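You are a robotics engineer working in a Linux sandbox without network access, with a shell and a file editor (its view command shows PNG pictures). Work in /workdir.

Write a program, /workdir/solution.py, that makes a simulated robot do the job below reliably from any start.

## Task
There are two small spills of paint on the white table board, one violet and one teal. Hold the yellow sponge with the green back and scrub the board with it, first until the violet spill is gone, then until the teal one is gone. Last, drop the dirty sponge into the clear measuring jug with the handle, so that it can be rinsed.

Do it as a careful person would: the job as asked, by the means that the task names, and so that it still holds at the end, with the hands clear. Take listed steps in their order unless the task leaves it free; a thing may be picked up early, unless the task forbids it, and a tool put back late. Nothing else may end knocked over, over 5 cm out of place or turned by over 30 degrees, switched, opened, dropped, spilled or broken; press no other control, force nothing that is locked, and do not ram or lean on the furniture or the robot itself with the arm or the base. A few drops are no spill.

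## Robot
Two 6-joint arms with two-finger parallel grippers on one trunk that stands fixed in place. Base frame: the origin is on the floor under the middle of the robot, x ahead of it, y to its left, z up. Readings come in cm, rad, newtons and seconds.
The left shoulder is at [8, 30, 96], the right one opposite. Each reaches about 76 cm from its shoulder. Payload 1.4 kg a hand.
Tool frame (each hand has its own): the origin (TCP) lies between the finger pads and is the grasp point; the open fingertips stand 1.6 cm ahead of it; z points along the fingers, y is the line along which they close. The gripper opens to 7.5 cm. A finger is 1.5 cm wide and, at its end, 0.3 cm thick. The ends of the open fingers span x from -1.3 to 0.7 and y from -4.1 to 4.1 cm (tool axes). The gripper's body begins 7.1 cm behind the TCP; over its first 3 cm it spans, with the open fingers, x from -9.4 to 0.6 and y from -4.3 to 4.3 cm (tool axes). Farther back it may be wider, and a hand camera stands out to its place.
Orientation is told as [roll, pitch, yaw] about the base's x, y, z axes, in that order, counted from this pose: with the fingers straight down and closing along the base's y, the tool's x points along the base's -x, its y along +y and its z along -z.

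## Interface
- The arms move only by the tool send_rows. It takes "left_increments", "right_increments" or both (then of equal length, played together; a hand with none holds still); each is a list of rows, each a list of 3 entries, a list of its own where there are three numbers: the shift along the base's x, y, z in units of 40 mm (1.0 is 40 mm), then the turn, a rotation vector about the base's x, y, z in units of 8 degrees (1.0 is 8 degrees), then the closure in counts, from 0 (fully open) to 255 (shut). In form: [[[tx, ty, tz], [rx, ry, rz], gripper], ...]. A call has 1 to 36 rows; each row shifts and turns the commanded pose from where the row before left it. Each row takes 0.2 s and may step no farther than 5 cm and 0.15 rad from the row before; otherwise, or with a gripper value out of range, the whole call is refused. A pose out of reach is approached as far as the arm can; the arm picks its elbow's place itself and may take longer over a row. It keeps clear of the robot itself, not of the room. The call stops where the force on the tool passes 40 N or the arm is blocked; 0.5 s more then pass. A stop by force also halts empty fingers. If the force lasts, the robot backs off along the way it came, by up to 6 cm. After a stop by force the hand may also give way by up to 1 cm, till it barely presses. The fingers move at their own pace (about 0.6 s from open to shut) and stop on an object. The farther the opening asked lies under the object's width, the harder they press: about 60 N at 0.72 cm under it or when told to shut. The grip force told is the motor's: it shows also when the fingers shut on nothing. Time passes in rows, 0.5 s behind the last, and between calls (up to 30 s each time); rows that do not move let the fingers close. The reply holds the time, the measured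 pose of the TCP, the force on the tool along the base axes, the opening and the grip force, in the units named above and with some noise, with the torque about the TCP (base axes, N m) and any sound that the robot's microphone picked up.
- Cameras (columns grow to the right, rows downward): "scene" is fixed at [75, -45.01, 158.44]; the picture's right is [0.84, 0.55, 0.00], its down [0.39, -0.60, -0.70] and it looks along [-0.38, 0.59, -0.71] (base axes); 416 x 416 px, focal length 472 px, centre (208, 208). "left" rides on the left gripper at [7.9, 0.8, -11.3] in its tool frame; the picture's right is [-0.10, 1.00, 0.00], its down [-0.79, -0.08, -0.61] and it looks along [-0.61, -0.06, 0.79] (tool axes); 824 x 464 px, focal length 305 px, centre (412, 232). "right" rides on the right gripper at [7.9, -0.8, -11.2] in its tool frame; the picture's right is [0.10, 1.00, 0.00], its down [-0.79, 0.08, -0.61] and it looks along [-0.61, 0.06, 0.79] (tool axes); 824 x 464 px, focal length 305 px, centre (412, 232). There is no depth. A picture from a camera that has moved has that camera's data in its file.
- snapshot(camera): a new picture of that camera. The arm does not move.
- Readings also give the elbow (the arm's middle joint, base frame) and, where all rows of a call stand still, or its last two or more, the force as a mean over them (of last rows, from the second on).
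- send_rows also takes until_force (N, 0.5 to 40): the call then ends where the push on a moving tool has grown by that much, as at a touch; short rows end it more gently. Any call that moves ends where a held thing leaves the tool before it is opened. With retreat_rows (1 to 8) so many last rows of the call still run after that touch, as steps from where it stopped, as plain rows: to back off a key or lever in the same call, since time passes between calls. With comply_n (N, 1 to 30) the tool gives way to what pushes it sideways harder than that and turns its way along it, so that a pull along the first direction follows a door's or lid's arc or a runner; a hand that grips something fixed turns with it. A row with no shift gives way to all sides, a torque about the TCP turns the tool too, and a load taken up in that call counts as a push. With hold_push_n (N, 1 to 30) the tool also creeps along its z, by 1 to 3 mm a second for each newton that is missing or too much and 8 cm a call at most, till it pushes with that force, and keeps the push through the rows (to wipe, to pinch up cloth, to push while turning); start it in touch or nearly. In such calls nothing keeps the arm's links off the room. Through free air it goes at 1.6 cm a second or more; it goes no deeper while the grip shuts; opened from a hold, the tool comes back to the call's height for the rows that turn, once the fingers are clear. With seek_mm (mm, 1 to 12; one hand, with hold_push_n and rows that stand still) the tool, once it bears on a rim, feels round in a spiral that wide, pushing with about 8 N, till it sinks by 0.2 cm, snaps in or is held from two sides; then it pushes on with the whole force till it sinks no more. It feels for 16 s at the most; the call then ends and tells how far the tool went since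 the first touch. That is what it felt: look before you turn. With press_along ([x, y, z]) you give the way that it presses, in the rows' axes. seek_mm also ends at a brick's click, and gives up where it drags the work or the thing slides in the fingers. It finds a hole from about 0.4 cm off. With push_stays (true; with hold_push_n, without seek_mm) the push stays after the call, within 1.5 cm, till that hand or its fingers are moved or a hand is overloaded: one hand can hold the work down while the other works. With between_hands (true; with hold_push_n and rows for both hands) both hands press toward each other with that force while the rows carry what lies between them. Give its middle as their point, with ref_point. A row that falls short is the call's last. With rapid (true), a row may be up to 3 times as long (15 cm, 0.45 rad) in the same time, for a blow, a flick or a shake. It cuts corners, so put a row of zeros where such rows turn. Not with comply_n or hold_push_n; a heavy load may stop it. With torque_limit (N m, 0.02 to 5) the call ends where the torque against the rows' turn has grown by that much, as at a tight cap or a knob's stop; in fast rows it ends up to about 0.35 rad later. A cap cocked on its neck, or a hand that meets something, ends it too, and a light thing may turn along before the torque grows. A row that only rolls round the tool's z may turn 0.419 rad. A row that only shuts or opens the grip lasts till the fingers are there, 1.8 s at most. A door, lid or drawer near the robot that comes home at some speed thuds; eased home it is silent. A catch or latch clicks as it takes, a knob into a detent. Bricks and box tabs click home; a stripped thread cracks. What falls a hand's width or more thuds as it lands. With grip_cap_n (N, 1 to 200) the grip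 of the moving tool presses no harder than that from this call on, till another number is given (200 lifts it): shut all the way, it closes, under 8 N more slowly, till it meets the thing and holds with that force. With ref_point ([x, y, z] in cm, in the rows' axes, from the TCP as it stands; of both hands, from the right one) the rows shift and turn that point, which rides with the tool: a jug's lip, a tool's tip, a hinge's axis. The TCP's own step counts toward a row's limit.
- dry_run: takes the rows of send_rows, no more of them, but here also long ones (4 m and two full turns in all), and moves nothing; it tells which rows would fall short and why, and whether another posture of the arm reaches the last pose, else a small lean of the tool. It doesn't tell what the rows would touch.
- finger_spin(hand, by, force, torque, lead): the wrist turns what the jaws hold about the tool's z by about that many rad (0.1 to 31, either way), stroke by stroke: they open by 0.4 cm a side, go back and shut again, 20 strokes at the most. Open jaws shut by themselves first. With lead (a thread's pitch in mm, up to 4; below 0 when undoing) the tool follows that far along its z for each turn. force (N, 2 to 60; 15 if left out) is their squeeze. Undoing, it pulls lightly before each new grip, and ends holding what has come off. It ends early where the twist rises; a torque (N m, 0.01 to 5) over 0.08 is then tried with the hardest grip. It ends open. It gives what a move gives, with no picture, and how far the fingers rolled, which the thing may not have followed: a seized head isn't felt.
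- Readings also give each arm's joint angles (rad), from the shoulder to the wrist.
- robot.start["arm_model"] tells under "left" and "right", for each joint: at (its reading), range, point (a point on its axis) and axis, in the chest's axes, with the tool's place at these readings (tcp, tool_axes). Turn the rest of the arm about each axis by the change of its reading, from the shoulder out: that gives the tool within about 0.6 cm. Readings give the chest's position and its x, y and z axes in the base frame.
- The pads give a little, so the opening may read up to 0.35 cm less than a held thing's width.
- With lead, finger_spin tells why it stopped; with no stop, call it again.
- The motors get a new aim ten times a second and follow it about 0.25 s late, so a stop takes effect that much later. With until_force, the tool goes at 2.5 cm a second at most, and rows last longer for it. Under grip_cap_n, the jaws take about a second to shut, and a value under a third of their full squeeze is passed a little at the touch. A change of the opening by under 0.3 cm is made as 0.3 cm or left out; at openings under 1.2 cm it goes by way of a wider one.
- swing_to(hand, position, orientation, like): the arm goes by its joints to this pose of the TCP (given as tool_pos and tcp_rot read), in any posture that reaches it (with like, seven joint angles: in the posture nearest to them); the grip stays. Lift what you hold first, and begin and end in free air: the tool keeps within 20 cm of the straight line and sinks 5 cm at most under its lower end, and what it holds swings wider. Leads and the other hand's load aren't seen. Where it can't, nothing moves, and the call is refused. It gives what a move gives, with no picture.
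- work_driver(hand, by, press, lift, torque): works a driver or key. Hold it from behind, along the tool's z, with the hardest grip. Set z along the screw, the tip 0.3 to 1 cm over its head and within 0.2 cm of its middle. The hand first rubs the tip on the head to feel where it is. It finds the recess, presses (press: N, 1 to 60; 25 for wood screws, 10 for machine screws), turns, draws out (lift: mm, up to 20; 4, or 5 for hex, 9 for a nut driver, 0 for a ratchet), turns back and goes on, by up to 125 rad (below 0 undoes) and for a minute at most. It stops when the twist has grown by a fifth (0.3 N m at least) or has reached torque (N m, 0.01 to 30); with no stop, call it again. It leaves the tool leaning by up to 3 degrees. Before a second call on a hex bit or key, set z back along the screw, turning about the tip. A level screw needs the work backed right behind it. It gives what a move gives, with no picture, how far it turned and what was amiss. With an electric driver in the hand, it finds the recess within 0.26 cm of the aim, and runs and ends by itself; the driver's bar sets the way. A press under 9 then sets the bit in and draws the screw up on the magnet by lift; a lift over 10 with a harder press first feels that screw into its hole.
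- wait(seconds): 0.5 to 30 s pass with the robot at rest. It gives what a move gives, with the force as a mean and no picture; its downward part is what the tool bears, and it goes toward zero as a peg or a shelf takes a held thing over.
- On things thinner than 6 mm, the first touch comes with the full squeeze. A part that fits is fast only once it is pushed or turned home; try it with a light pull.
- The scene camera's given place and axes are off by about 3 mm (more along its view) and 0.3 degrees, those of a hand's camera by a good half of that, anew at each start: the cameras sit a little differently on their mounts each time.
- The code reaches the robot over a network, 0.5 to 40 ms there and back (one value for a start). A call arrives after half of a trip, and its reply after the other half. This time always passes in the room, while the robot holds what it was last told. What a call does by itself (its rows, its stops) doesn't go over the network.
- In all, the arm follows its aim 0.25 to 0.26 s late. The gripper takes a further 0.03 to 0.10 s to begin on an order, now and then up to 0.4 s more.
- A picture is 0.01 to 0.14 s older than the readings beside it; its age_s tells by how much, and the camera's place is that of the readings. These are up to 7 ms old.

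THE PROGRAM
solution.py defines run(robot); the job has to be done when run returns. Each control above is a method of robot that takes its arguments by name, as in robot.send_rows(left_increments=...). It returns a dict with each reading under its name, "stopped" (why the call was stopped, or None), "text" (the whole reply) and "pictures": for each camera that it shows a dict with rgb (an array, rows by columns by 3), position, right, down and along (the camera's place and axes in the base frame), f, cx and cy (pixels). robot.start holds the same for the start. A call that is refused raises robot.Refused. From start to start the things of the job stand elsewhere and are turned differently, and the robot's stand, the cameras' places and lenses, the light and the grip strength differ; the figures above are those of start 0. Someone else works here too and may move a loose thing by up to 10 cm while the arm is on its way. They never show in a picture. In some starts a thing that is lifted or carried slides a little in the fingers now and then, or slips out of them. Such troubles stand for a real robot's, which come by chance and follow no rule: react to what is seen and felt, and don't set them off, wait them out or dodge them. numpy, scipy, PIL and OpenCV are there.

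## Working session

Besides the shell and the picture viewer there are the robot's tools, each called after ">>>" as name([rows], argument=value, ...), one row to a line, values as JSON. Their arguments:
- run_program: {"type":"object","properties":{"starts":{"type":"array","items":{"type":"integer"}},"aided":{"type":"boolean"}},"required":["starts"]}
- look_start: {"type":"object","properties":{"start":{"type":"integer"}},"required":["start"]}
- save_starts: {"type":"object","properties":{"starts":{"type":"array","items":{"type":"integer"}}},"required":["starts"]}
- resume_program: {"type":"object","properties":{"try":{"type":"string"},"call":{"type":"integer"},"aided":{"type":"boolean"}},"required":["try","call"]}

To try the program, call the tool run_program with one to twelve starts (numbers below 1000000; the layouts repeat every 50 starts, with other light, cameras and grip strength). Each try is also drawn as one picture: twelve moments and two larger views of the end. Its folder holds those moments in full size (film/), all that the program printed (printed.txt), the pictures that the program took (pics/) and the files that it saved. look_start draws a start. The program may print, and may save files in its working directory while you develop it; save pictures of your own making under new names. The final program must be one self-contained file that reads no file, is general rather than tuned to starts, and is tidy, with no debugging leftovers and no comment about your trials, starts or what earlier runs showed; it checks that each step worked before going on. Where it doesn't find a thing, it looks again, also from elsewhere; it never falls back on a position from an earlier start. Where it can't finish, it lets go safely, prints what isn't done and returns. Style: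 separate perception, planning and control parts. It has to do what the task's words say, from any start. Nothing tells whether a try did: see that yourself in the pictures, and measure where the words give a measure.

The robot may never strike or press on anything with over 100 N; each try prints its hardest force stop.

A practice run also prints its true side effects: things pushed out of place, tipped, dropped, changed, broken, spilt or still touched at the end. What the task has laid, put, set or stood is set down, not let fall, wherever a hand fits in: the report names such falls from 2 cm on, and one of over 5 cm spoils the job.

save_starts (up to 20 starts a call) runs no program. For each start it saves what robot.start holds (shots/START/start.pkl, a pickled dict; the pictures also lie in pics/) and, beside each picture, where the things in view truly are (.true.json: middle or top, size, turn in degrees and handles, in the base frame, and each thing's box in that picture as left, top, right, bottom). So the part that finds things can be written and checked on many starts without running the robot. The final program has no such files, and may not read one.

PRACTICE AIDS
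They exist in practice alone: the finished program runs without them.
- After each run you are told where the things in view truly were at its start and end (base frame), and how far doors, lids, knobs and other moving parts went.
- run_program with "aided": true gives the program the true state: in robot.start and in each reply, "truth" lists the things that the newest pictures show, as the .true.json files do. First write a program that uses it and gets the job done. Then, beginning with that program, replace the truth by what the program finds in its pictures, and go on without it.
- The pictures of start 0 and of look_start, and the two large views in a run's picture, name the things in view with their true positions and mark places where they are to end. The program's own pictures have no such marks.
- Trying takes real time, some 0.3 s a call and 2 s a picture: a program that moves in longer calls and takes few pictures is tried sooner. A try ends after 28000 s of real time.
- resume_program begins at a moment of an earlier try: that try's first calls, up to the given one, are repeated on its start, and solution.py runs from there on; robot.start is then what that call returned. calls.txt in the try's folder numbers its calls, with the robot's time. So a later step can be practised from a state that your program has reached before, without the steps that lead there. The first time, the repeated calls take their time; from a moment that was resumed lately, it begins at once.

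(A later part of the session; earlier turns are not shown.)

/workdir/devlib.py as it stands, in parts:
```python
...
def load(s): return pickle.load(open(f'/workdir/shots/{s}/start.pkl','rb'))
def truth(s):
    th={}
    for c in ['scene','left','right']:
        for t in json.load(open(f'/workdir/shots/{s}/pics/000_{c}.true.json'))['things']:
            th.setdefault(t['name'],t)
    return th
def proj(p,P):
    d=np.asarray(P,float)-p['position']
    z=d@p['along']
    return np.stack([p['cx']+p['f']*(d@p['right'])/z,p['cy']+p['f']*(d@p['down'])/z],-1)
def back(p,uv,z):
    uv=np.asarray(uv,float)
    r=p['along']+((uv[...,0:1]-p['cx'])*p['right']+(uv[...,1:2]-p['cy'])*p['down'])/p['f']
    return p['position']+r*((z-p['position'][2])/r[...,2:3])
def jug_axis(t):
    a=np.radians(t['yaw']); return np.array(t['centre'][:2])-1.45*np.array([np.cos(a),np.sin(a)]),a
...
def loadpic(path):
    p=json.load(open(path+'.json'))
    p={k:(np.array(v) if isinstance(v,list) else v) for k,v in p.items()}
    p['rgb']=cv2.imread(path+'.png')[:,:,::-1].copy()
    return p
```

View /workdir/tmp/a.png

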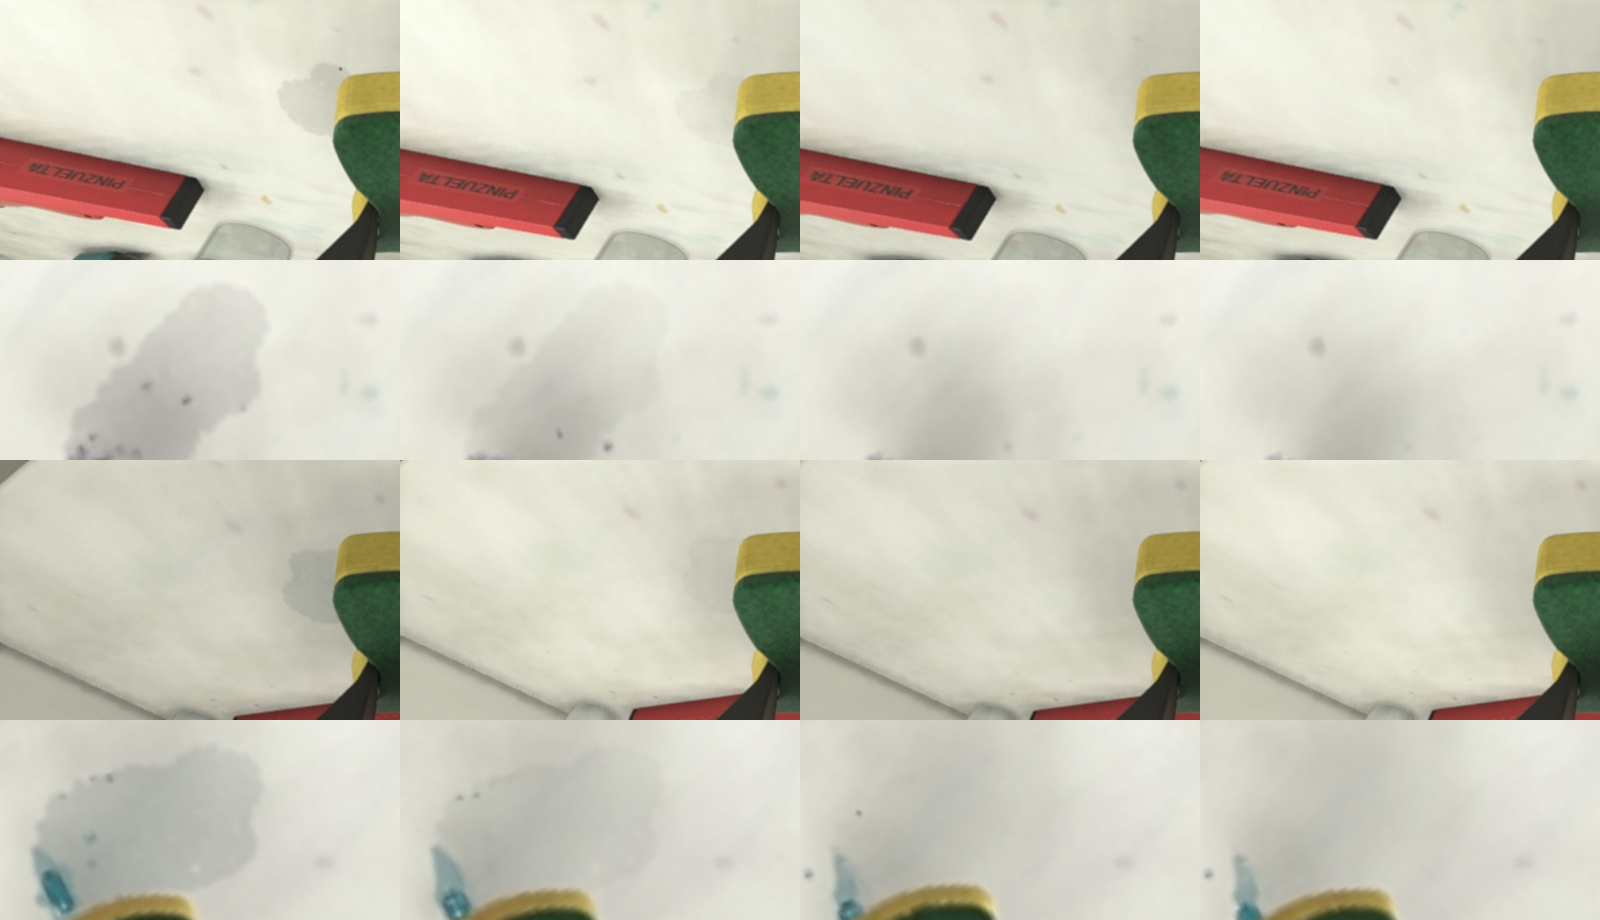

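```bash
cd /workdir; python3 - <<'E'
import glob,cv2,numpy as np
from devlib import *
sc=sorted(glob.glob('runs/004_start14/pics/*_scene.png'))[-8:]
rt=sorted(glob.glob('runs/004_start14/pics/*_right.png'))[-16:]
b=[cv2.resize(cv2.imread(sc[i])[150:300,90:350],None,fx=3,fy=3,interpolation=cv2.INTER_CUBIC) for i in (0,3,4,7)]
a=[cv2.imread(rt[i])[0:300,22:802] for i in (0,2)]
cv2.imwrite('tmp/a.png',np.vstack([np.hstack(b[:2]),np.hstack(b[2:]),np.hstack(a)]))
E
```

```text
(no output)
```

View /workdir/tmp/a.png

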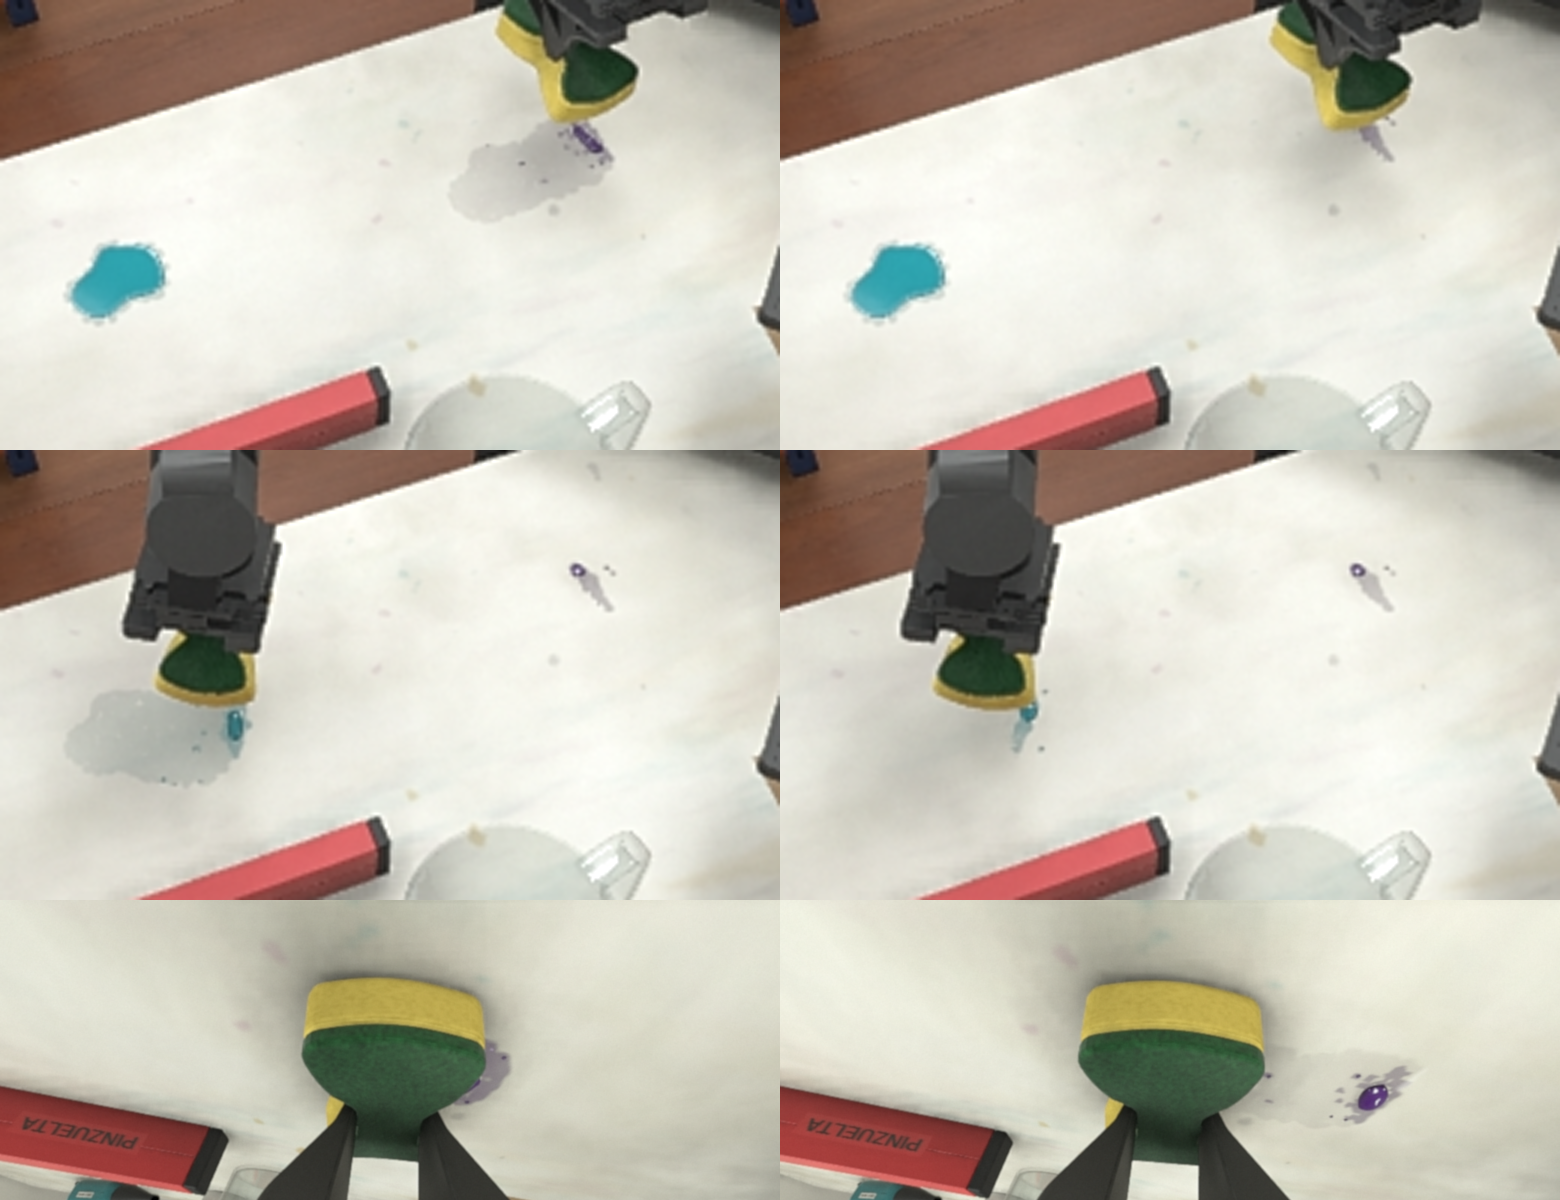

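```bash
cd /workdir; python3 - <<'E'
import glob,cv2,numpy as np
from devlib import *
sc=sorted(glob.glob('runs/004_start14/pics/*_scene.png'))[-8:]
ref=load(14)['pictures']['scene']
def lg(p): return cv2.GaussianBlur(np.log(p['rgb'].astype(np.float32)+4),(0,0),1.0)
R=lg(ref); rows=[]
for i in (0,1,4,5,7):
    L=lg(loadpic(sc[i][:-4])); D=(L-R)[150:300,90:350]; A=L[150:300,90:350]
    v=lambda X:(X[...,0]+X[...,2])/2-X[...,1]; t=lambda X:(X[...,1]+X[...,2])/2-X[...,0]
    A=A-np.median(A.reshape(-1,3),0)
    rows.append(np.hstack([128+A.mean(2)*500,128+v(A)*2500,128+t(A)*2500,128+D.mean(2)*500,128+v(D)*2500,128+t(D)*2500]))
    if i==0: print('violet film',(A[60,175]).round(3),'noise',v(D)[100:120,60:120].std().round(4),D.mean(2)[100:120,60:120].std().round(4))
    if i==4: print('teal film',(A[95,40]).round(3),'smear',A[46,198].round(3))
cv2.imwrite('tmp/a.png',np.vstack(rows).clip(0,255).astype(np.uint8))
p=load(4)['pictures']['scene']; print('shelf foot',back(p,[157,157],0.),'wall foot',back(p,[70,135],0.))
p=load(6)['pictures']['scene']; print('shelf foot',back(p,[293,137],0.),'table corner',back(p,[131,50],76.))
E
```

```text
violet film [-0.17  -0.178 -0.168] noise 0.0461 0.2007
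teal film [-0.192 -0.172 -0.169] smear [-0.158 -0.173 -0.136]
shelf foot [ -3.85832609 -80.46912886   0.        ] wall foot [  17.65316027 -118.32310494    0.        ]
shelf foot [  21.39449146 -106.88457936    0.        ] table corner [ 73.71668644 -57.72499632  76.        ]
```

View /workdir/tmp/a.png

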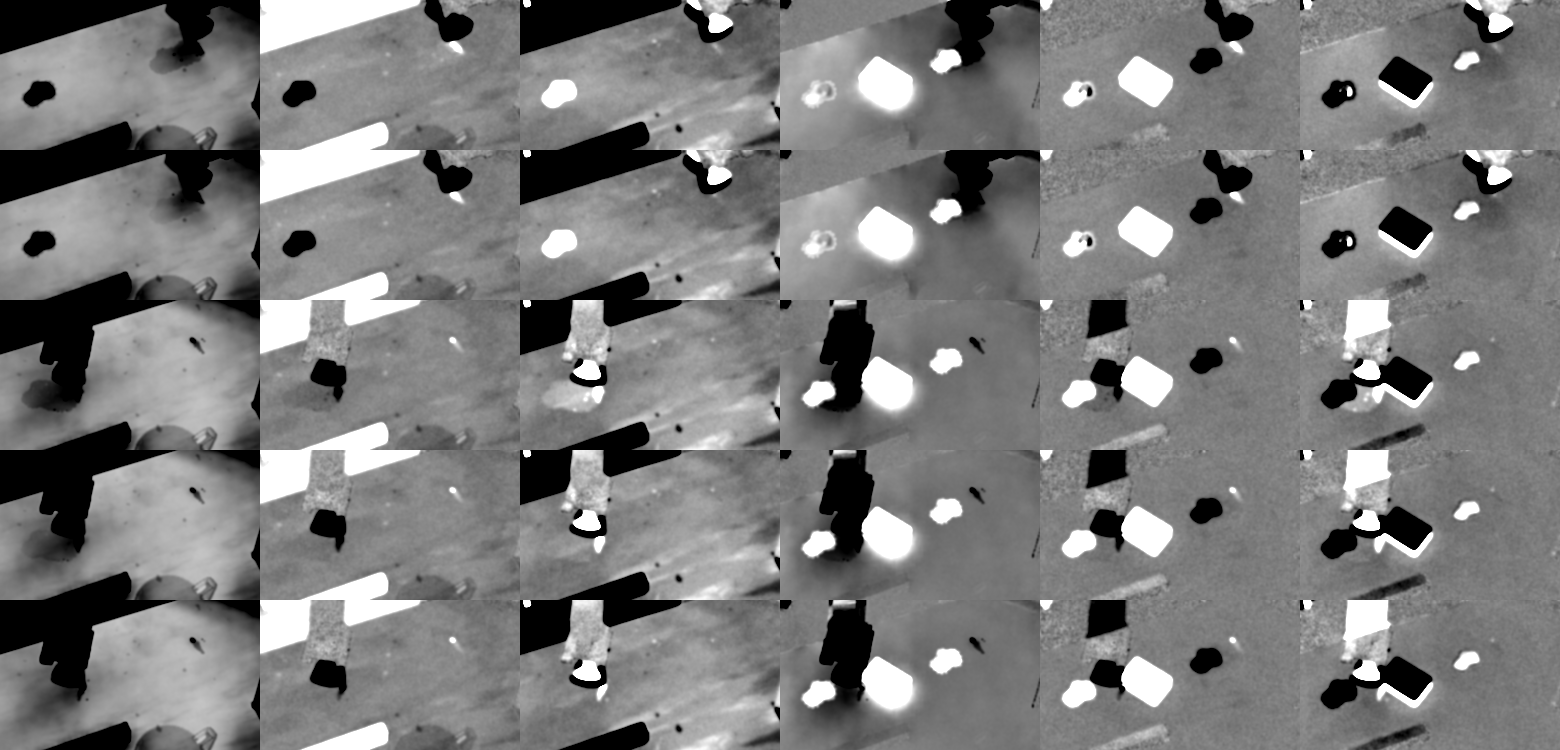

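```bash
mkdir -p /workdir/src; cd /workdir/src; cat > a_head.py <<'E'
"""Scrub the violet and then the teal spill off the board, and drop the sponge into the jug.

Lengths are in cm and angles in rad. A pose is a 4 x 4 matrix in the base frame as the
scene camera sees it. The arms' own readings are centimetres and degrees off that frame,
so each arm is calibrated on the things that its hand camera sees.
"""
from dataclasses import dataclass, replace
from functools import cached_property
from itertools import product

import cv2
import numpy as np
from scipy.optimize import least_squares
from scipy.spatial.transform import Rotation

BOARD_Z = 76.0
WORK_AREA = (22.0, 86.0, -42.0, 42.0)       # x from, x to, y from, y to
SPONGE_SIZE = np.array([9.1, 6.15, 3.2])
SPONGE_BACK = 0.9                           # thickness of the green layer
JUG_HEIGHT = 14.5
JUG_FOOT_RADIUS, JUG_RIM_RADIUS, JUG_MOUTH_RADIUS = 4.9, 6.0, 5.7
JUG_HANDLE_RADIUS = 10.2                    # from the jug's axis to the handle's outside
RIM_Z = BOARD_Z + JUG_HEIGHT
OPEN, PINCHED = 7.5, 3.2                    # finger openings
COLOURS = ("violet", "teal")
UP = np.array([0.0, 0.0, 1.0])
deg = np.radians


class Setback(Exception):
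    """A step did not work out; it may be tried again after a fresh look."""


# ======================================================================================
# Geometry
# ======================================================================================

def pose(axes=np.eye(3), position=(0.0, 0.0, 0.0)):
    matrix = np.eye(4)
    matrix[:3, :3], matrix[:3, 3] = axes, position
    return matrix


def turn(vector):
    return cv2.Rodrigues(np.asarray(vector, float))[0]


def carry(frame, points):
    return np.asarray(points) @ frame[:3, :3].T + frame[:3, 3]


def moved(frame, shift, spin=(0.0, 0.0, 0.0)):
    """The pose shifted, and turned about its own origin, along the base axes."""
    return pose(turn(spin) @ frame[:3, :3], frame[:3, 3] + shift)


def step_between(start, end):
    """The shift and the rotation vector that take one pose to the other."""
    spin = Rotation.from_matrix(end[:3, :3] @ start[:3, :3].T).as_rotvec()
    return end[:3, 3] - start[:3, 3], spin


def is_near(first, second, distance, angle):
    shift, spin = step_between(first, second)
    return np.linalg.norm(shift) <= distance and np.linalg.norm(spin) <= angle


def interpolate(start, end, distance, angle):
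    """Poses on the straight way to the end, no farther apart than the given steps."""
    shift, spin = step_between(start, end)
    count = int(max(np.linalg.norm(shift) / distance, np.linalg.norm(spin) / angle)) + 1
    return [moved(start, shift * k / count, spin * k / count) for k in range(1, count + 1)]


def heading(angle):
    return np.array([np.cos(angle), np.sin(angle), 0.0])


def on_board(xy, height=0.0):
    return np.array([xy[0], xy[1], BOARD_Z + height])


def hand_axes(yaw, tilt, lean=0.0):
    """Tool axes for fingers that point down, then swing by tilt towards the heading yaw."""
    return Rotation.from_euler("xyz", [lean, -tilt, yaw]).as_matrix() @ np.diag([-1.0, 1.0, -1.0])


def box_corners(half):
    return np.array(list(product((-1, 1), repeat=3))) * half


def square_grid(centre, radius, step):
    offsets = np.arange(-radius, radius + step / 2, step)
    return np.stack(np.meshgrid(centre[0] + offsets, centre[1] + offsets, indexing="ij"), -1)


def in_work_area(xy):
    x0, x1, y0, y1 = WORK_AREA
    return (x0 <= xy[..., 0]) & (xy[..., 0] <= x1) & (y0 <= xy[..., 1]) & (xy[..., 1] <= y1)


E
cat > b_perception.py <<'E'
# ======================================================================================
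# Perception
# ======================================================================================

def disc(radius):
    return cv2.getStructuringElement(cv2.MORPH_ELLIPSE, (2 * radius + 1, 2 * radius + 1))


def grown(mask, radius):
    return cv2.dilate(mask.astype(np.uint8), disc(radius)) > 0


def despeckled(mask):
    return cv2.morphologyEx(mask.astype(np.uint8), cv2.MORPH_OPEN, np.ones((3, 3))) > 0


def blobs(mask, least_pixels):
    count, labels, stats, _ = cv2.connectedComponentsWithStats(mask.astype(np.uint8))
    return [labels == k for k in range(1, count) if stats[k, cv2.CC_STAT_AREA] >= least_pixels]


def pixels_of(mask):
    return np.argwhere(mask)[:, ::-1] + 0.5


class View:
    """A picture with its camera's pose, and a note of where the robot blocks the sight."""

    def __init__(self, picture, correction=np.eye(4), balls=(), own_hand=None):
        axes = np.column_stack([picture[name] for name in ("right", "down", "along")])
        self.correction = correction
        self.frame = correction @ pose(axes, picture["position"])
        self.eye = self.frame[:3, 3]
        self.rgb = np.asarray(picture["rgb"])
        self.focal = picture["f"]
        self.centre = np.array([picture["cx"], picture["cy"]])
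        self.balls, self.own_hand = balls, own_hand

    def depth(self, points):
        return (points - self.eye) @ self.frame[:3, 2]

    def project(self, points):
        local = (points - self.eye) @ self.frame[:3, :3]
        return self.centre + self.focal * local[..., :2] / np.maximum(local[..., 2:], 0.5)

    def rays(self, pixels):
        flat = (pixels - self.centre) / self.focal
        rays = flat @ self.frame[:3, :2].T + self.frame[:3, 2]
        return rays / np.linalg.norm(rays, axis=-1, keepdims=True)

    def at_height(self, pixels, z):
        rays = self.rays(pixels)
        return self.eye + rays * (z - self.eye[2]) / np.minimum(rays[..., 2:], -1e-3)

    def sample(self, image, points):
        """The image's values at a 2-D array of points; NaN outside the picture."""
        pixels = (self.project(points) - 0.5).astype(np.float32)
        return cv2.remap(image, pixels[..., 0], pixels[..., 1], cv2.INTER_LINEAR,
                         borderValue=(np.nan,) * 3)

    @cached_property
    def colour(self):
        """The picture scaled so that the board is a neutral white of about 1."""
        few = self.rgb[::4, ::4].reshape(-1, 3).astype(np.float32)
        high, low = few.max(1), few.min(1)
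        pale = few[(low > 0.75 * high) & (high > 90) & (high < 252)]
        pale = pale if len(pale) > 50 else few
        white = np.median(pale[pale.sum(1) >= np.median(pale.sum(1))], 0)
        return cv2.GaussianBlur((self.rgb + np.float32(2)) / (white + 2), (0, 0), 0.7)

    @cached_property
    def hsv(self):
        return cv2.split(cv2.cvtColor(self.colour, cv2.COLOR_RGB2HSV))

    @cached_property
    def green(self):
        hue, saturation, value = self.hsv
        return despeckled((hue > 85) & (hue < 168) & (saturation > 0.2) & (value > 0.08))

    @cached_property
    def sponge_coloured(self):
        hue, saturation, value = self.hsv
        yellow = (hue > 42) & (hue <= 85) & (saturation > 0.33) & (value > 0.15)
        both = (yellow | self.green).astype(np.uint8)
        return despeckled(cv2.morphologyEx(both, cv2.MORPH_CLOSE, np.ones((3, 3))))

    @cached_property
    def dark(self):
        """Pixels of the robot's dark grey."""
        _, saturation, value = self.hsv
        return despeckled((value < 0.36) & (saturation < 0.25) & ~self.sponge_coloured)

    @cached_property
    def blocked(self):
        """Pixels that the arms may cover."""
        mask = np.zeros(self.rgb.shape[:2], np.uint8)
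        for ball in self.balls:
            depth = self.depth(ball[:3])
            if depth > ball[3]:
                middle = self.project(ball[:3]).round().astype(int).tolist()
                cv2.circle(mask, middle, int(self.focal * ball[3] / depth), 1, -1)
        if self.own_hand is not None:
            cv2.fillConvexPoly(mask, cv2.convexHull(self.project(self.own_hand).astype(np.int32)), 1)
        return mask > 0

    @cached_property
    def log_colour(self):
        """The logarithm of the colour; NaN where the arms or the sponge are in the way."""
        hidden = self.blocked | grown(self.sponge_coloured, 2)
        return np.where(hidden[..., None], np.float32(np.nan), np.log(self.colour))

    @cached_property
    def shade(self):
        return self.log_colour.mean(2)

    def board_map(self, grid):
        """The log colour of the board at a grid of places, as seen from straight above."""
        return self.sample(self.log_colour, np.dstack([grid, np.full(grid.shape[:2], BOARD_Z)]))


# ---- The sponge ----------------------------------------------------------------------

def rounded_slab(bottom, top, radius=0.6, bevel=0.18):
    """Points on a layer of the sponge, in the sponge's own axes (z towards its back)."""
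    arc = np.linspace(0, np.pi / 2, 4)
    rings = ((bottom, bevel), (bottom + bevel, 0), (top - bevel, 0), (top, bevel))
    return np.array([[sx * (SPONGE_SIZE[0] / 2 - radius + (radius - inset) * np.cos(a)),
                      sy * (SPONGE_SIZE[1] / 2 - radius + (radius - inset) * np.sin(a)), z]
                     for (z, inset), sx, sy, a in product(rings, (-1, 1), (-1, 1), arc)])


SEAM_Z = SPONGE_SIZE[2] / 2 - SPONGE_BACK
WHOLE_SLAB = rounded_slab(-SPONGE_SIZE[2] / 2, SPONGE_SIZE[2] / 2)
GREEN_SLAB = rounded_slab(SEAM_Z, SPONGE_SIZE[2] / 2)
YELLOW_SLAB = rounded_slab(-SPONGE_SIZE[2] / 2, SEAM_Z)
WAYS_TO_LIE = (np.eye(3), turn([np.pi, 0, 0]), turn([np.pi / 2, 0, 0]), turn([0, np.pi / 2, 0]))


@dataclass(frozen=True)
class Sponge:
    frame: np.ndarray       # at its middle, with z upwards when it rests on the board
    lie: np.ndarray         # its own axes within that frame

    @property
    def centre(self):
        return self.frame[:3, 3]

    @property
    def half(self):
        return np.abs(self.lie) @ SPONGE_SIZE / 2

    @property
    def corners(self):
        return carry(self.frame, box_corners(self.half))

    def turned(self, angle):
        """The same sponge, described in a frame that is turned about its z."""
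        spin = turn(UP * angle)
        return Sponge(self.frame @ pose(spin), spin.T @ self.lie)

    def outlines(self, view):
        """Hulls in the picture of the whole and of the nearer layer; and if that is green."""
        own = self.frame @ pose(self.lie)
        green_nearer = (view.eye - self.centre) @ own[:3, 2] > SEAM_Z
        slabs = (WHOLE_SLAB, GREEN_SLAB if green_nearer else YELLOW_SLAB)
        hulls = [view.project(carry(own, slab)) for slab in slabs]
        return [h[cv2.convexHull(h.astype(np.float32), returnPoints=False)[:, 0]]
                for h in hulls], green_nearer


def distance_outside(hull, points):
    edges = np.roll(hull, -1, 0) - hull
    normals = edges[:, ::-1] * [1, -1] / (np.linalg.norm(edges, axis=1, keepdims=True) + 1e-9)
    if np.sum((hull.mean(0) - hull) * normals) > 0:
        normals = -normals
    return (points @ normals.T - np.sum(hull * normals, 1)).max(1)


class SpongePatch:
    """A green and yellow patch of a picture, to which the sponge's shape is fitted."""

    def __init__(self, view, mask):
        self.view, self.mask = view, mask
        self.green = mask & view.green
        self.middle = pixels_of(mask).mean(0)

    @cached_property
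    def edges(self):
        """Free outline points of the whole, of its yellow part and of its green part."""
        cut_off = grown(self.view.dark, 3)
        cut_off[:2], cut_off[-2:], cut_off[:, :2], cut_off[:, -2:] = True, True, True, True
        found = []
        for mask in (self.mask, despeckled(self.mask & ~self.green), self.green):
            lines = cv2.findContours(mask.astype(np.uint8), cv2.RETR_EXTERNAL, cv2.CHAIN_APPROX_NONE)[0]
            line = max(lines, key=len)[:, 0] if lines else np.zeros((0, 2), int)
            line = line[~cut_off[line[:, 1], line[:, 0]]]
            found.append(line[::1 + len(line) // 200] + 0.5)
        return found

    def agreement(self, sponge):
        """The share (0 to 1) of the pixels on which the shape and the patch agree."""
        (whole, layer), green_nearer = sponge.outlines(self.view)
        drawn = np.zeros(self.mask.shape, np.uint8)
        for hull, green in ((whole, not green_nearer), (layer, green_nearer)):
            cv2.fillConvexPoly(drawn, np.round((hull - 0.5) * 8).astype(np.int32), 1 + int(green), shift=3)
        counted = self.mask | ((drawn > 0) & ~self.view.dark)
        return np.mean(drawn[counted] == self.mask[counted] * (1 + self.green[counted]))

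    def fit(self, guess, lift_spread, tilt_spread):
        """The pose near the guess whose outlines lie best on those of the patch."""
        spread = np.array([5.0, 5.0, lift_spread, tilt_spread, tilt_spread, 0.5])
        layer_edge = self.edges[1 + int(guess.outlines(self.view)[1])]

        def candidate(change):
            return replace(guess, frame=moved(guess.frame, change[:3], change[3:]))

        def misfit(change):
            (whole, layer), _ = candidate(change).outlines(self.view)
            return np.concatenate([distance_outside(whole, self.edges[0]) + 0.5,
                                   distance_outside(layer, layer_edge) + 0.5, change / spread])

        change = np.zeros(6)
        for softness in (15.0, 1.0):
            change = least_squares(misfit, change, loss="soft_l1", f_scale=softness,
                                   x_scale=np.minimum(spread, [1, 1, 1, 0.1, 0.1, 0.1]), max_nfev=25).x
        return candidate(change)

    def resting_sponge(self):
        """The best fit among the ways in which the sponge can rest on the board."""
        fits = []
        for lie in WAYS_TO_LIE:
            centre = self.view.at_height(self.middle, BOARD_Z + Sponge(np.eye(4), lie).half[2])
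            guesses = [Sponge(pose(turn(UP * yaw), centre), lie) for yaw in deg(np.arange(0, 360, 20))]
            fits.append(self.fit(max(guesses, key=self.agreement), 0.005, 0.001))
            if self.agreement(fits[-1]) > 0.85:
                break
        return max(fits, key=self.agreement)


def sponge_patches(view):
    """Patches over the work area that have about the sponge's size and its green."""
    patches = []
    for mask in blobs(view.sponge_coloured, 60):
        patch = SpongePatch(view, mask)
        place = view.at_height(patch.middle, BOARD_Z + 2)
        area = mask.sum() * (view.depth(place) / view.focal) ** 2
        if in_work_area(place) and 8 < area < 160 and patch.green.mean() > 0.03 * mask.mean():
            patches.append(patch)
    return patches


def find_sponge(view, least_agreement=0.75):
    """The sponge where it rests on the board, or None."""
    fits = [(patch, patch.resting_sponge()) for patch in sponge_patches(view)]
    scored = [(patch.agreement(sponge), sponge) for patch, sponge in fits]
    score, sponge = max(scored, key=lambda pair: pair[0], default=(0, None))
    return sponge if score >= least_agreement else None


def track_sponge(view, expected, least_agreement=0.8):
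    """The sponge's full pose as a hand camera sees it near the expected one, or None."""
    target = view.project(expected.centre)
    patches = [SpongePatch(view, mask) for mask in blobs(view.sponge_coloured, 300)]
    patches = [patch for patch in patches if patch.green.any()]
    if not patches:
        return None
    patch = min(patches, key=lambda p: np.linalg.norm(p.middle - target) / p.mask.sum() ** 0.5)
    sponge = patch.fit(expected, 3.0, 0.1)
    return sponge if patch.agreement(sponge) >= least_agreement else None


def locate_sponge_in_space(views):
    """Where the sight lines to the sponge cross, however it lies; None without two of them."""
    lines = []
    for view in views:
        patches = sponge_patches(view)
        if patches:
            lines.append((view.eye, view.rays(max(patches, key=lambda p: p.green.sum()).middle)))
    if len(lines) < 2:
        return None
    across = [np.eye(3) - np.outer(ray, ray) for _, ray in lines]
    point = np.linalg.lstsq(np.vstack(across), np.hstack([a @ eye for a, (eye, _) in zip(across, lines)]),
                            rcond=None)[0]
    misses = [np.linalg.norm(a @ (point - eye)) for a, (eye, _) in zip(across, lines)]
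    return point if max(misses) < 4.0 else None


# ---- The paint -----------------------------------------------------------------------

MAP_STEP = 0.15


@dataclass(frozen=True)
class Spill:
    centre: np.ndarray
    radius: float
    whole: bool             # seen with nothing in the way


def tint(log_colour, colour):
    """How strongly a log colour leans towards violet or teal."""
    red, green, blue = np.moveaxis(log_colour, -1, 0)
    if colour == "violet":
        return np.minimum(blue - green, 3 * (red - green) + 0.03)
    return np.minimum(green - red, 1.5 * (blue - red)) - 2 * np.maximum(np.abs(blue - green) - 0.2, 0)


def find_spill(view, colour):
    """The puddle of that colour on the white board, or None.

    Glare can whiten all but a puddle's edge, so the hull of the tinted pixels is taken.
    """
    x0, x1, y0, y1 = WORK_AREA
    grid = square_grid([(x0 + x1) / 2, (y0 + y1) / 2], max(x1 - x0, y1 - y0) / 2, MAP_STEP)
    board = view.board_map(grid)
    unseen = np.isnan(board[..., 0])
    board = np.nan_to_num(board)
    strength = tint(board, colour) * in_work_area(grid)
    white = (board.min(2) > -0.55) & (np.ptp(board, axis=2) < 0.16)
    tinted = (strength > 0.07) & (board.max(2) > -1.6)
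    best, best_weight = None, 0.0
    for blob in blobs(grown(tinted, 4), 400):
        hull = cv2.convexHull(np.argwhere(blob & tinted)[:, ::-1].astype(np.int32))
        inside = cv2.fillConvexPoly(np.zeros(blob.shape, np.uint8), hull, 1) > 0
        ring = grown(inside, 12) & ~grown(inside, 5) & ~unseen
        area = inside.sum() * MAP_STEP ** 2
        weight = np.minimum(strength[blob & tinted], 0.4).sum()
        if 5 < area < 70 and ring.any() and white[ring].mean() > 0.7 and weight > best_weight:
            centre = grid[inside].mean(0)
            radius = np.linalg.norm(grid[inside] - centre, axis=1).max()
            if radius < 6.5:
                best, best_weight = Spill(centre, radius, not unseen[grown(inside, 3)].any()), weight
    return best


def smooth_known(values, known, sigma):
    weight = cv2.GaussianBlur(known.astype(np.float32), (0, 0), sigma) + 1e-6
    total = cv2.GaussianBlur(np.where(known[..., None], values, 0).astype(np.float32), (0, 0), sigma)
    return total / weight[..., None]


def paint_left(before, after, spill, colour, grid):
    """Masks on the grid: where paint or a smear is left, and where that could be judged.

    The board is compared with a picture from before the scrubbing, with the puddle painted
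    out, so that old stains and shadows do not count.
    """
    old, new = before.board_map(grid), after.board_map(grid)
    puddle = np.linalg.norm(grid - spill.centre, axis=-1) < spill.radius + 1.0
    old_known = (old.min(2) > -0.9) & ~puddle
    old = np.where(old_known[..., None], old, smooth_known(old, old_known, 1.5 / MAP_STEP))
    judged = ~grown(np.isnan(new[..., 0]) | ~(old_known | puddle), 3)
    new = cv2.GaussianBlur(np.where(np.isnan(new), old, new), (0, 0), 1.0)
    old = cv2.GaussianBlur(old, (0, 0), 1.0)
    calm = judged & (np.abs(new - old).max(2) < 0.3)
    new = new - smooth_known(new - old, calm, 4.0 / MAP_STEP)
    slack = disc(int(0.6 / MAP_STEP))
    darker = cv2.erode(old.mean(2), slack) - new.mean(2)
    tinted = tint(new, colour) - cv2.dilate(tint(old, colour), slack)
    marks = judged & ((darker > 0.05) | (tinted > 0.05))
    return sum(blobs(marks, 0.12 / MAP_STEP ** 2), np.zeros_like(marks)), judged


# ---- The jug -------------------------------------------------------------------------

def jug_evidence(view, places, reach):
    """How well a clear jug fits at each place: the sum of its outline's marks, and their number.

    The clear wall darkens what lies behind it by a few per cent, in a sharp step.
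    """
    towards = view.eye[:2] - places
    azimuth = np.arctan2(towards[:, 1:], towards[:, :1])
    flare = JUG_RIM_RADIUS - JUG_FOOT_RADIUS
    grazing = JUG_FOOT_RADIUS + flare * (view.eye[2] - BOARD_Z) / JUG_HEIGHT
    spread = np.arccos(np.clip(grazing / np.linalg.norm(towards, axis=1, keepdims=True), -1, 1))
    front, side, back = np.linspace(-1, 1, 16), np.linspace(0.05, 0.95, 12), np.linspace(-1, 1, 18)
    angle = azimuth + np.hstack([spread * front, spread + 0 * side, -spread + 0 * side,
                                 np.pi + (np.pi - spread) * back])
    height = np.hstack([0 * front, side, side, 1 + 0 * back])

    def shade_at(offset):
        radius = JUG_FOOT_RADIUS + flare * height + offset
        return view.sample(view.shade, np.dstack([
            places[:, :1] + radius * np.cos(angle), places[:, 1:] + radius * np.sin(angle),
            np.broadcast_to(BOARD_Z + JUG_HEIGHT * height, angle.shape)]))

    deep, inner, outer, far = (shade_at(k * reach) for k in (-3, -1, 1, 3))
    step = outer - inner
    seen = ~np.isnan(step + deep + far)
    clutter = np.maximum(np.abs(far - outer) - 0.01, 0)
    marks = np.clip((np.minimum(step, outer - deep + 0.02) - np.sign(step) * np.minimum(clutter, np.abs(step)))
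                    / 0.04, -0.5, 1)
    return np.where(seen & (np.abs(step) < 0.3), marks, 0).sum(1) / len(height), seen.mean(1)


def find_jug(view, near=None, least_score=0.45):
    """The place of the jug's axis and how sure that is (0 to 1), or (None, 0)."""
    x0, x1, y0, y1 = WORK_AREA
    centre, radius = (near, 12.0) if near is not None else ([(x0 + x1) / 2, (y0 + y1) / 2], (y1 - y0) / 2)
    for step, reach in ((0.5, 0.45), (0.1, 0.3)):
        places = square_grid(centre, radius, step).reshape(-1, 2)
        places = places[in_work_area(places)]
        marks, seen = jug_evidence(view, places, reach)
        scores = marks / np.maximum(seen, 0.75)
        centre, radius = places[scores.argmax()], 0.6
    return (centre, scores.max()) if scores.max() >= least_score else (None, 0.0)


E
cd ..; cat src/a_head.py src/b_perception.py > perc.py; cat > t_perc.py <<'E'
import time,sys,perc as P
from devlib import *
for s in range(20):
    d=load(s); th=truth(s); v=P.View(d['pictures']['scene']); t=time.time()
    sp=P.find_sponge(v,0); t1=time.time()-t
    c=np.array(th['sponge']['corners'])[:,:2]; e=max([c[1]-c[0],c[2]-c[1]],key=np.linalg.norm)
    o=f'{s} '
    if sp is not None:
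        ag=max(p.agreement(sp) for p in P.sponge_patches(v))
        o+=f"sp {(sp.centre-th['sponge']['centre']).round(1)} {(np.degrees(np.arctan2(sp.frame[1,0],sp.frame[0,0])-np.arctan2(e[1],e[0]))+90)%180-90:.1f} ag {ag:.2f} up {sp.lie[2,2]:.0f} "
    for col in P.COLOURS:
        q=P.find_spill(v,col); o+=f'| {q.centre.round(1)} r{q.radius:.1f} ' if q else '| none '
    j,a=jug_axis(th['measuring jug']); b,sc=P.find_jug(v,None,0)
    G=P.square_grid([54,0],42,.5).reshape(-1,2); G=G[P.in_work_area(G)&(np.linalg.norm(G-j,axis=1)>3)]; m,se=P.jug_evidence(v,G,.45)
    print(o,'| jug',(b-j).round(1),round(float(sc),2),'2nd %.2f'%(m/np.maximum(se,.75)).max(),'t %.1f %.1f'%(t1,time.time()-t))
E
python3 t_perc.py
```

```text
0 sp [0.1 0.4 0. ] -0.3 ag 0.95 up 1 | [40.5  9.6] r3.7 | [ 58.8 -11.6] r3.7  | jug [0.4 0.2] 0.78 2nd 0.45 t 0.0 0.8
1 sp [ 1.3  0.9 -0. ] 0.8 ag 0.83 up 1 | [41.6 -4.1] r3.6 | [ 60.1 -25.1] r3.8  | jug [2.2 2.7] 0.57 2nd 0.57 t 0.1 0.8
2 sp [-0.1 -0.1  0. ] -0.1 ag 0.96 up 1 | [36.7  5.6] r3.7 | [ 55.1 -15.6] r3.8  | jug [ 0.1 -0.4] 0.82 2nd 0.53 t 0.0 0.7
3 sp [0.3 0.4 0. ] 0.0 ag 0.94 up 1 | [37.  6.] r3.7 | [ 55.4 -15.1] r3.8  | jug [0.2 0.2] 0.78 2nd 0.47 t 0.0 0.7
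4 sp [-0.4  0.5  0. ] -0.1 ag 0.92 up 1 | [36.4 -0.8] r3.7 | [ 54.8 -22.1] r3.7  | jug [-0.2  0.7] 0.96 2nd 0.47 t 0.0 0.7
5 sp [-0.6  0.  -0. ] -0.6 ag 0.87 up 1 | [39.6  2.1] r3.6 | [ 58.1 -19.1] r3.8  | jug [-0.4 -0.1] 0.61 2nd 0.49 t 0.0 0.8
6 sp [0.4 0.1 0. ] -0.6 ag 0.93 up 1 | [37.2 -1.2] r3.7 | [ 55.5 -22.4] r3.8  | jug [  7.9 -16.7] 0.4 2nd 0.50 t 0.0 0.7
7 sp [0.2 0.4 0. ] 0.1 ag 0.95 up 1 | [44.1  6. ] r3.6 | [ 62.3 -15.2] r3.7  | jug [0.4 0.2] 0.85 2nd 0.44 t 0.0 0.8
8 sp [-0.2 -0.4  0. ] 0.5 ag 0.94 up 1 | [43.6 -1.8] r3.7 | [ 62.1 -23. ] r3.7  | jug [-0.1 -0.1] 0.93 2nd 0.43 t 0.0 0.8
9 sp [-0.5 -0.1 -0. ] 1.1 ag 0.69 up 1 | [46.9  1.8] r3.6 | [ 65.5 -19. ] r3.8  | jug [-0.6 -0.4] 0.89 2nd 0.49 t 0.1 0.9
10 sp [-0.4 -0.4  0. ] 0.2 ag 0.96 up 1 | [39.9  8.9] r3.7 | [ 58.4 -12.4] r3.8  | jug [-0.2 -0.3] 0.88 2nd 0.50 t 0.0 0.8
11 sp [-1.   0.4 -0. ] 0.1 ag 0.91 up 1 | [46.2  2.3] r3.7 | [ 64.8 -18.5] r3.7  | jug [0.8 1.8] 0.58 2nd 0.46 t 0.0 0.8
12 sp [ 0.5  0.7 -0. ] -0.1 ag 0.91 up 1 | [40.8  9.8] r3.6 | [ 59.2 -11.3] r3.7  | jug [0.9 0.9] 0.7 2nd 0.37 t 0.0 0.8
13 sp [-0.6 -0.3  0. ] 0.5 ag 0.94 up 1 | [36.2  5.4] r3.7 | [ 54.6 -15.8] r3.7  | jug [-0.1 -0.4] 0.71 2nd 0.53 t 0.0 0.8
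14 sp [-0.6  0.6 -0. ] -0.3 ag 0.90 up 1 | [36.3  6.3] r3.7 | [ 54.5 -14.9] r3.7  | jug [-0.1  0.1] 0.83 2nd 0.54 t 0.0 0.8
15 sp [ 0.2 -0.4 -0. ] 0.2 ag 0.89 up 1 | [36.8  5.2] r3.8 | [ 55.4 -16. ] r3.8  | jug [ 0.2 -0.4] 0.85 2nd 0.59 t 0.0 0.8
16 sp [ 0.8  0.3 -0. ] -0.0 ag 0.91 up 1 | [37.7  6. ] r3.7 | [ 56.1 -15.2] r3.8  | jug [ 0.8 -0. ] 0.65 2nd 0.61 t 0.0 0.8
17 sp [ 0.7 -0.2  0. ] 0.8 ag 0.93 up 1 | [44.5 -1.7] r3.7 | [ 62.9 -22.6] r3.8  | jug [ 0.4 -0.4] 0.86 2nd 0.41 t 0.0 0.8
18 sp [ 0.1  0.5 -0. ] 0.4 ag 0.89 up 1 | [43.9  6.2] r3.7 | none  | jug [0.1 0.5] 0.92 2nd 0.44 t 0.0 0.9
19 sp [-0.   0.1 -0. ] 0.3 ag 0.92 up 1 | [40.3  2.3] r3.7 | [ 58.6 -19. ] r3.7  | jug [ 0.4 -0. ] 0.71 2nd 0.59 t 0.0 0.8
```

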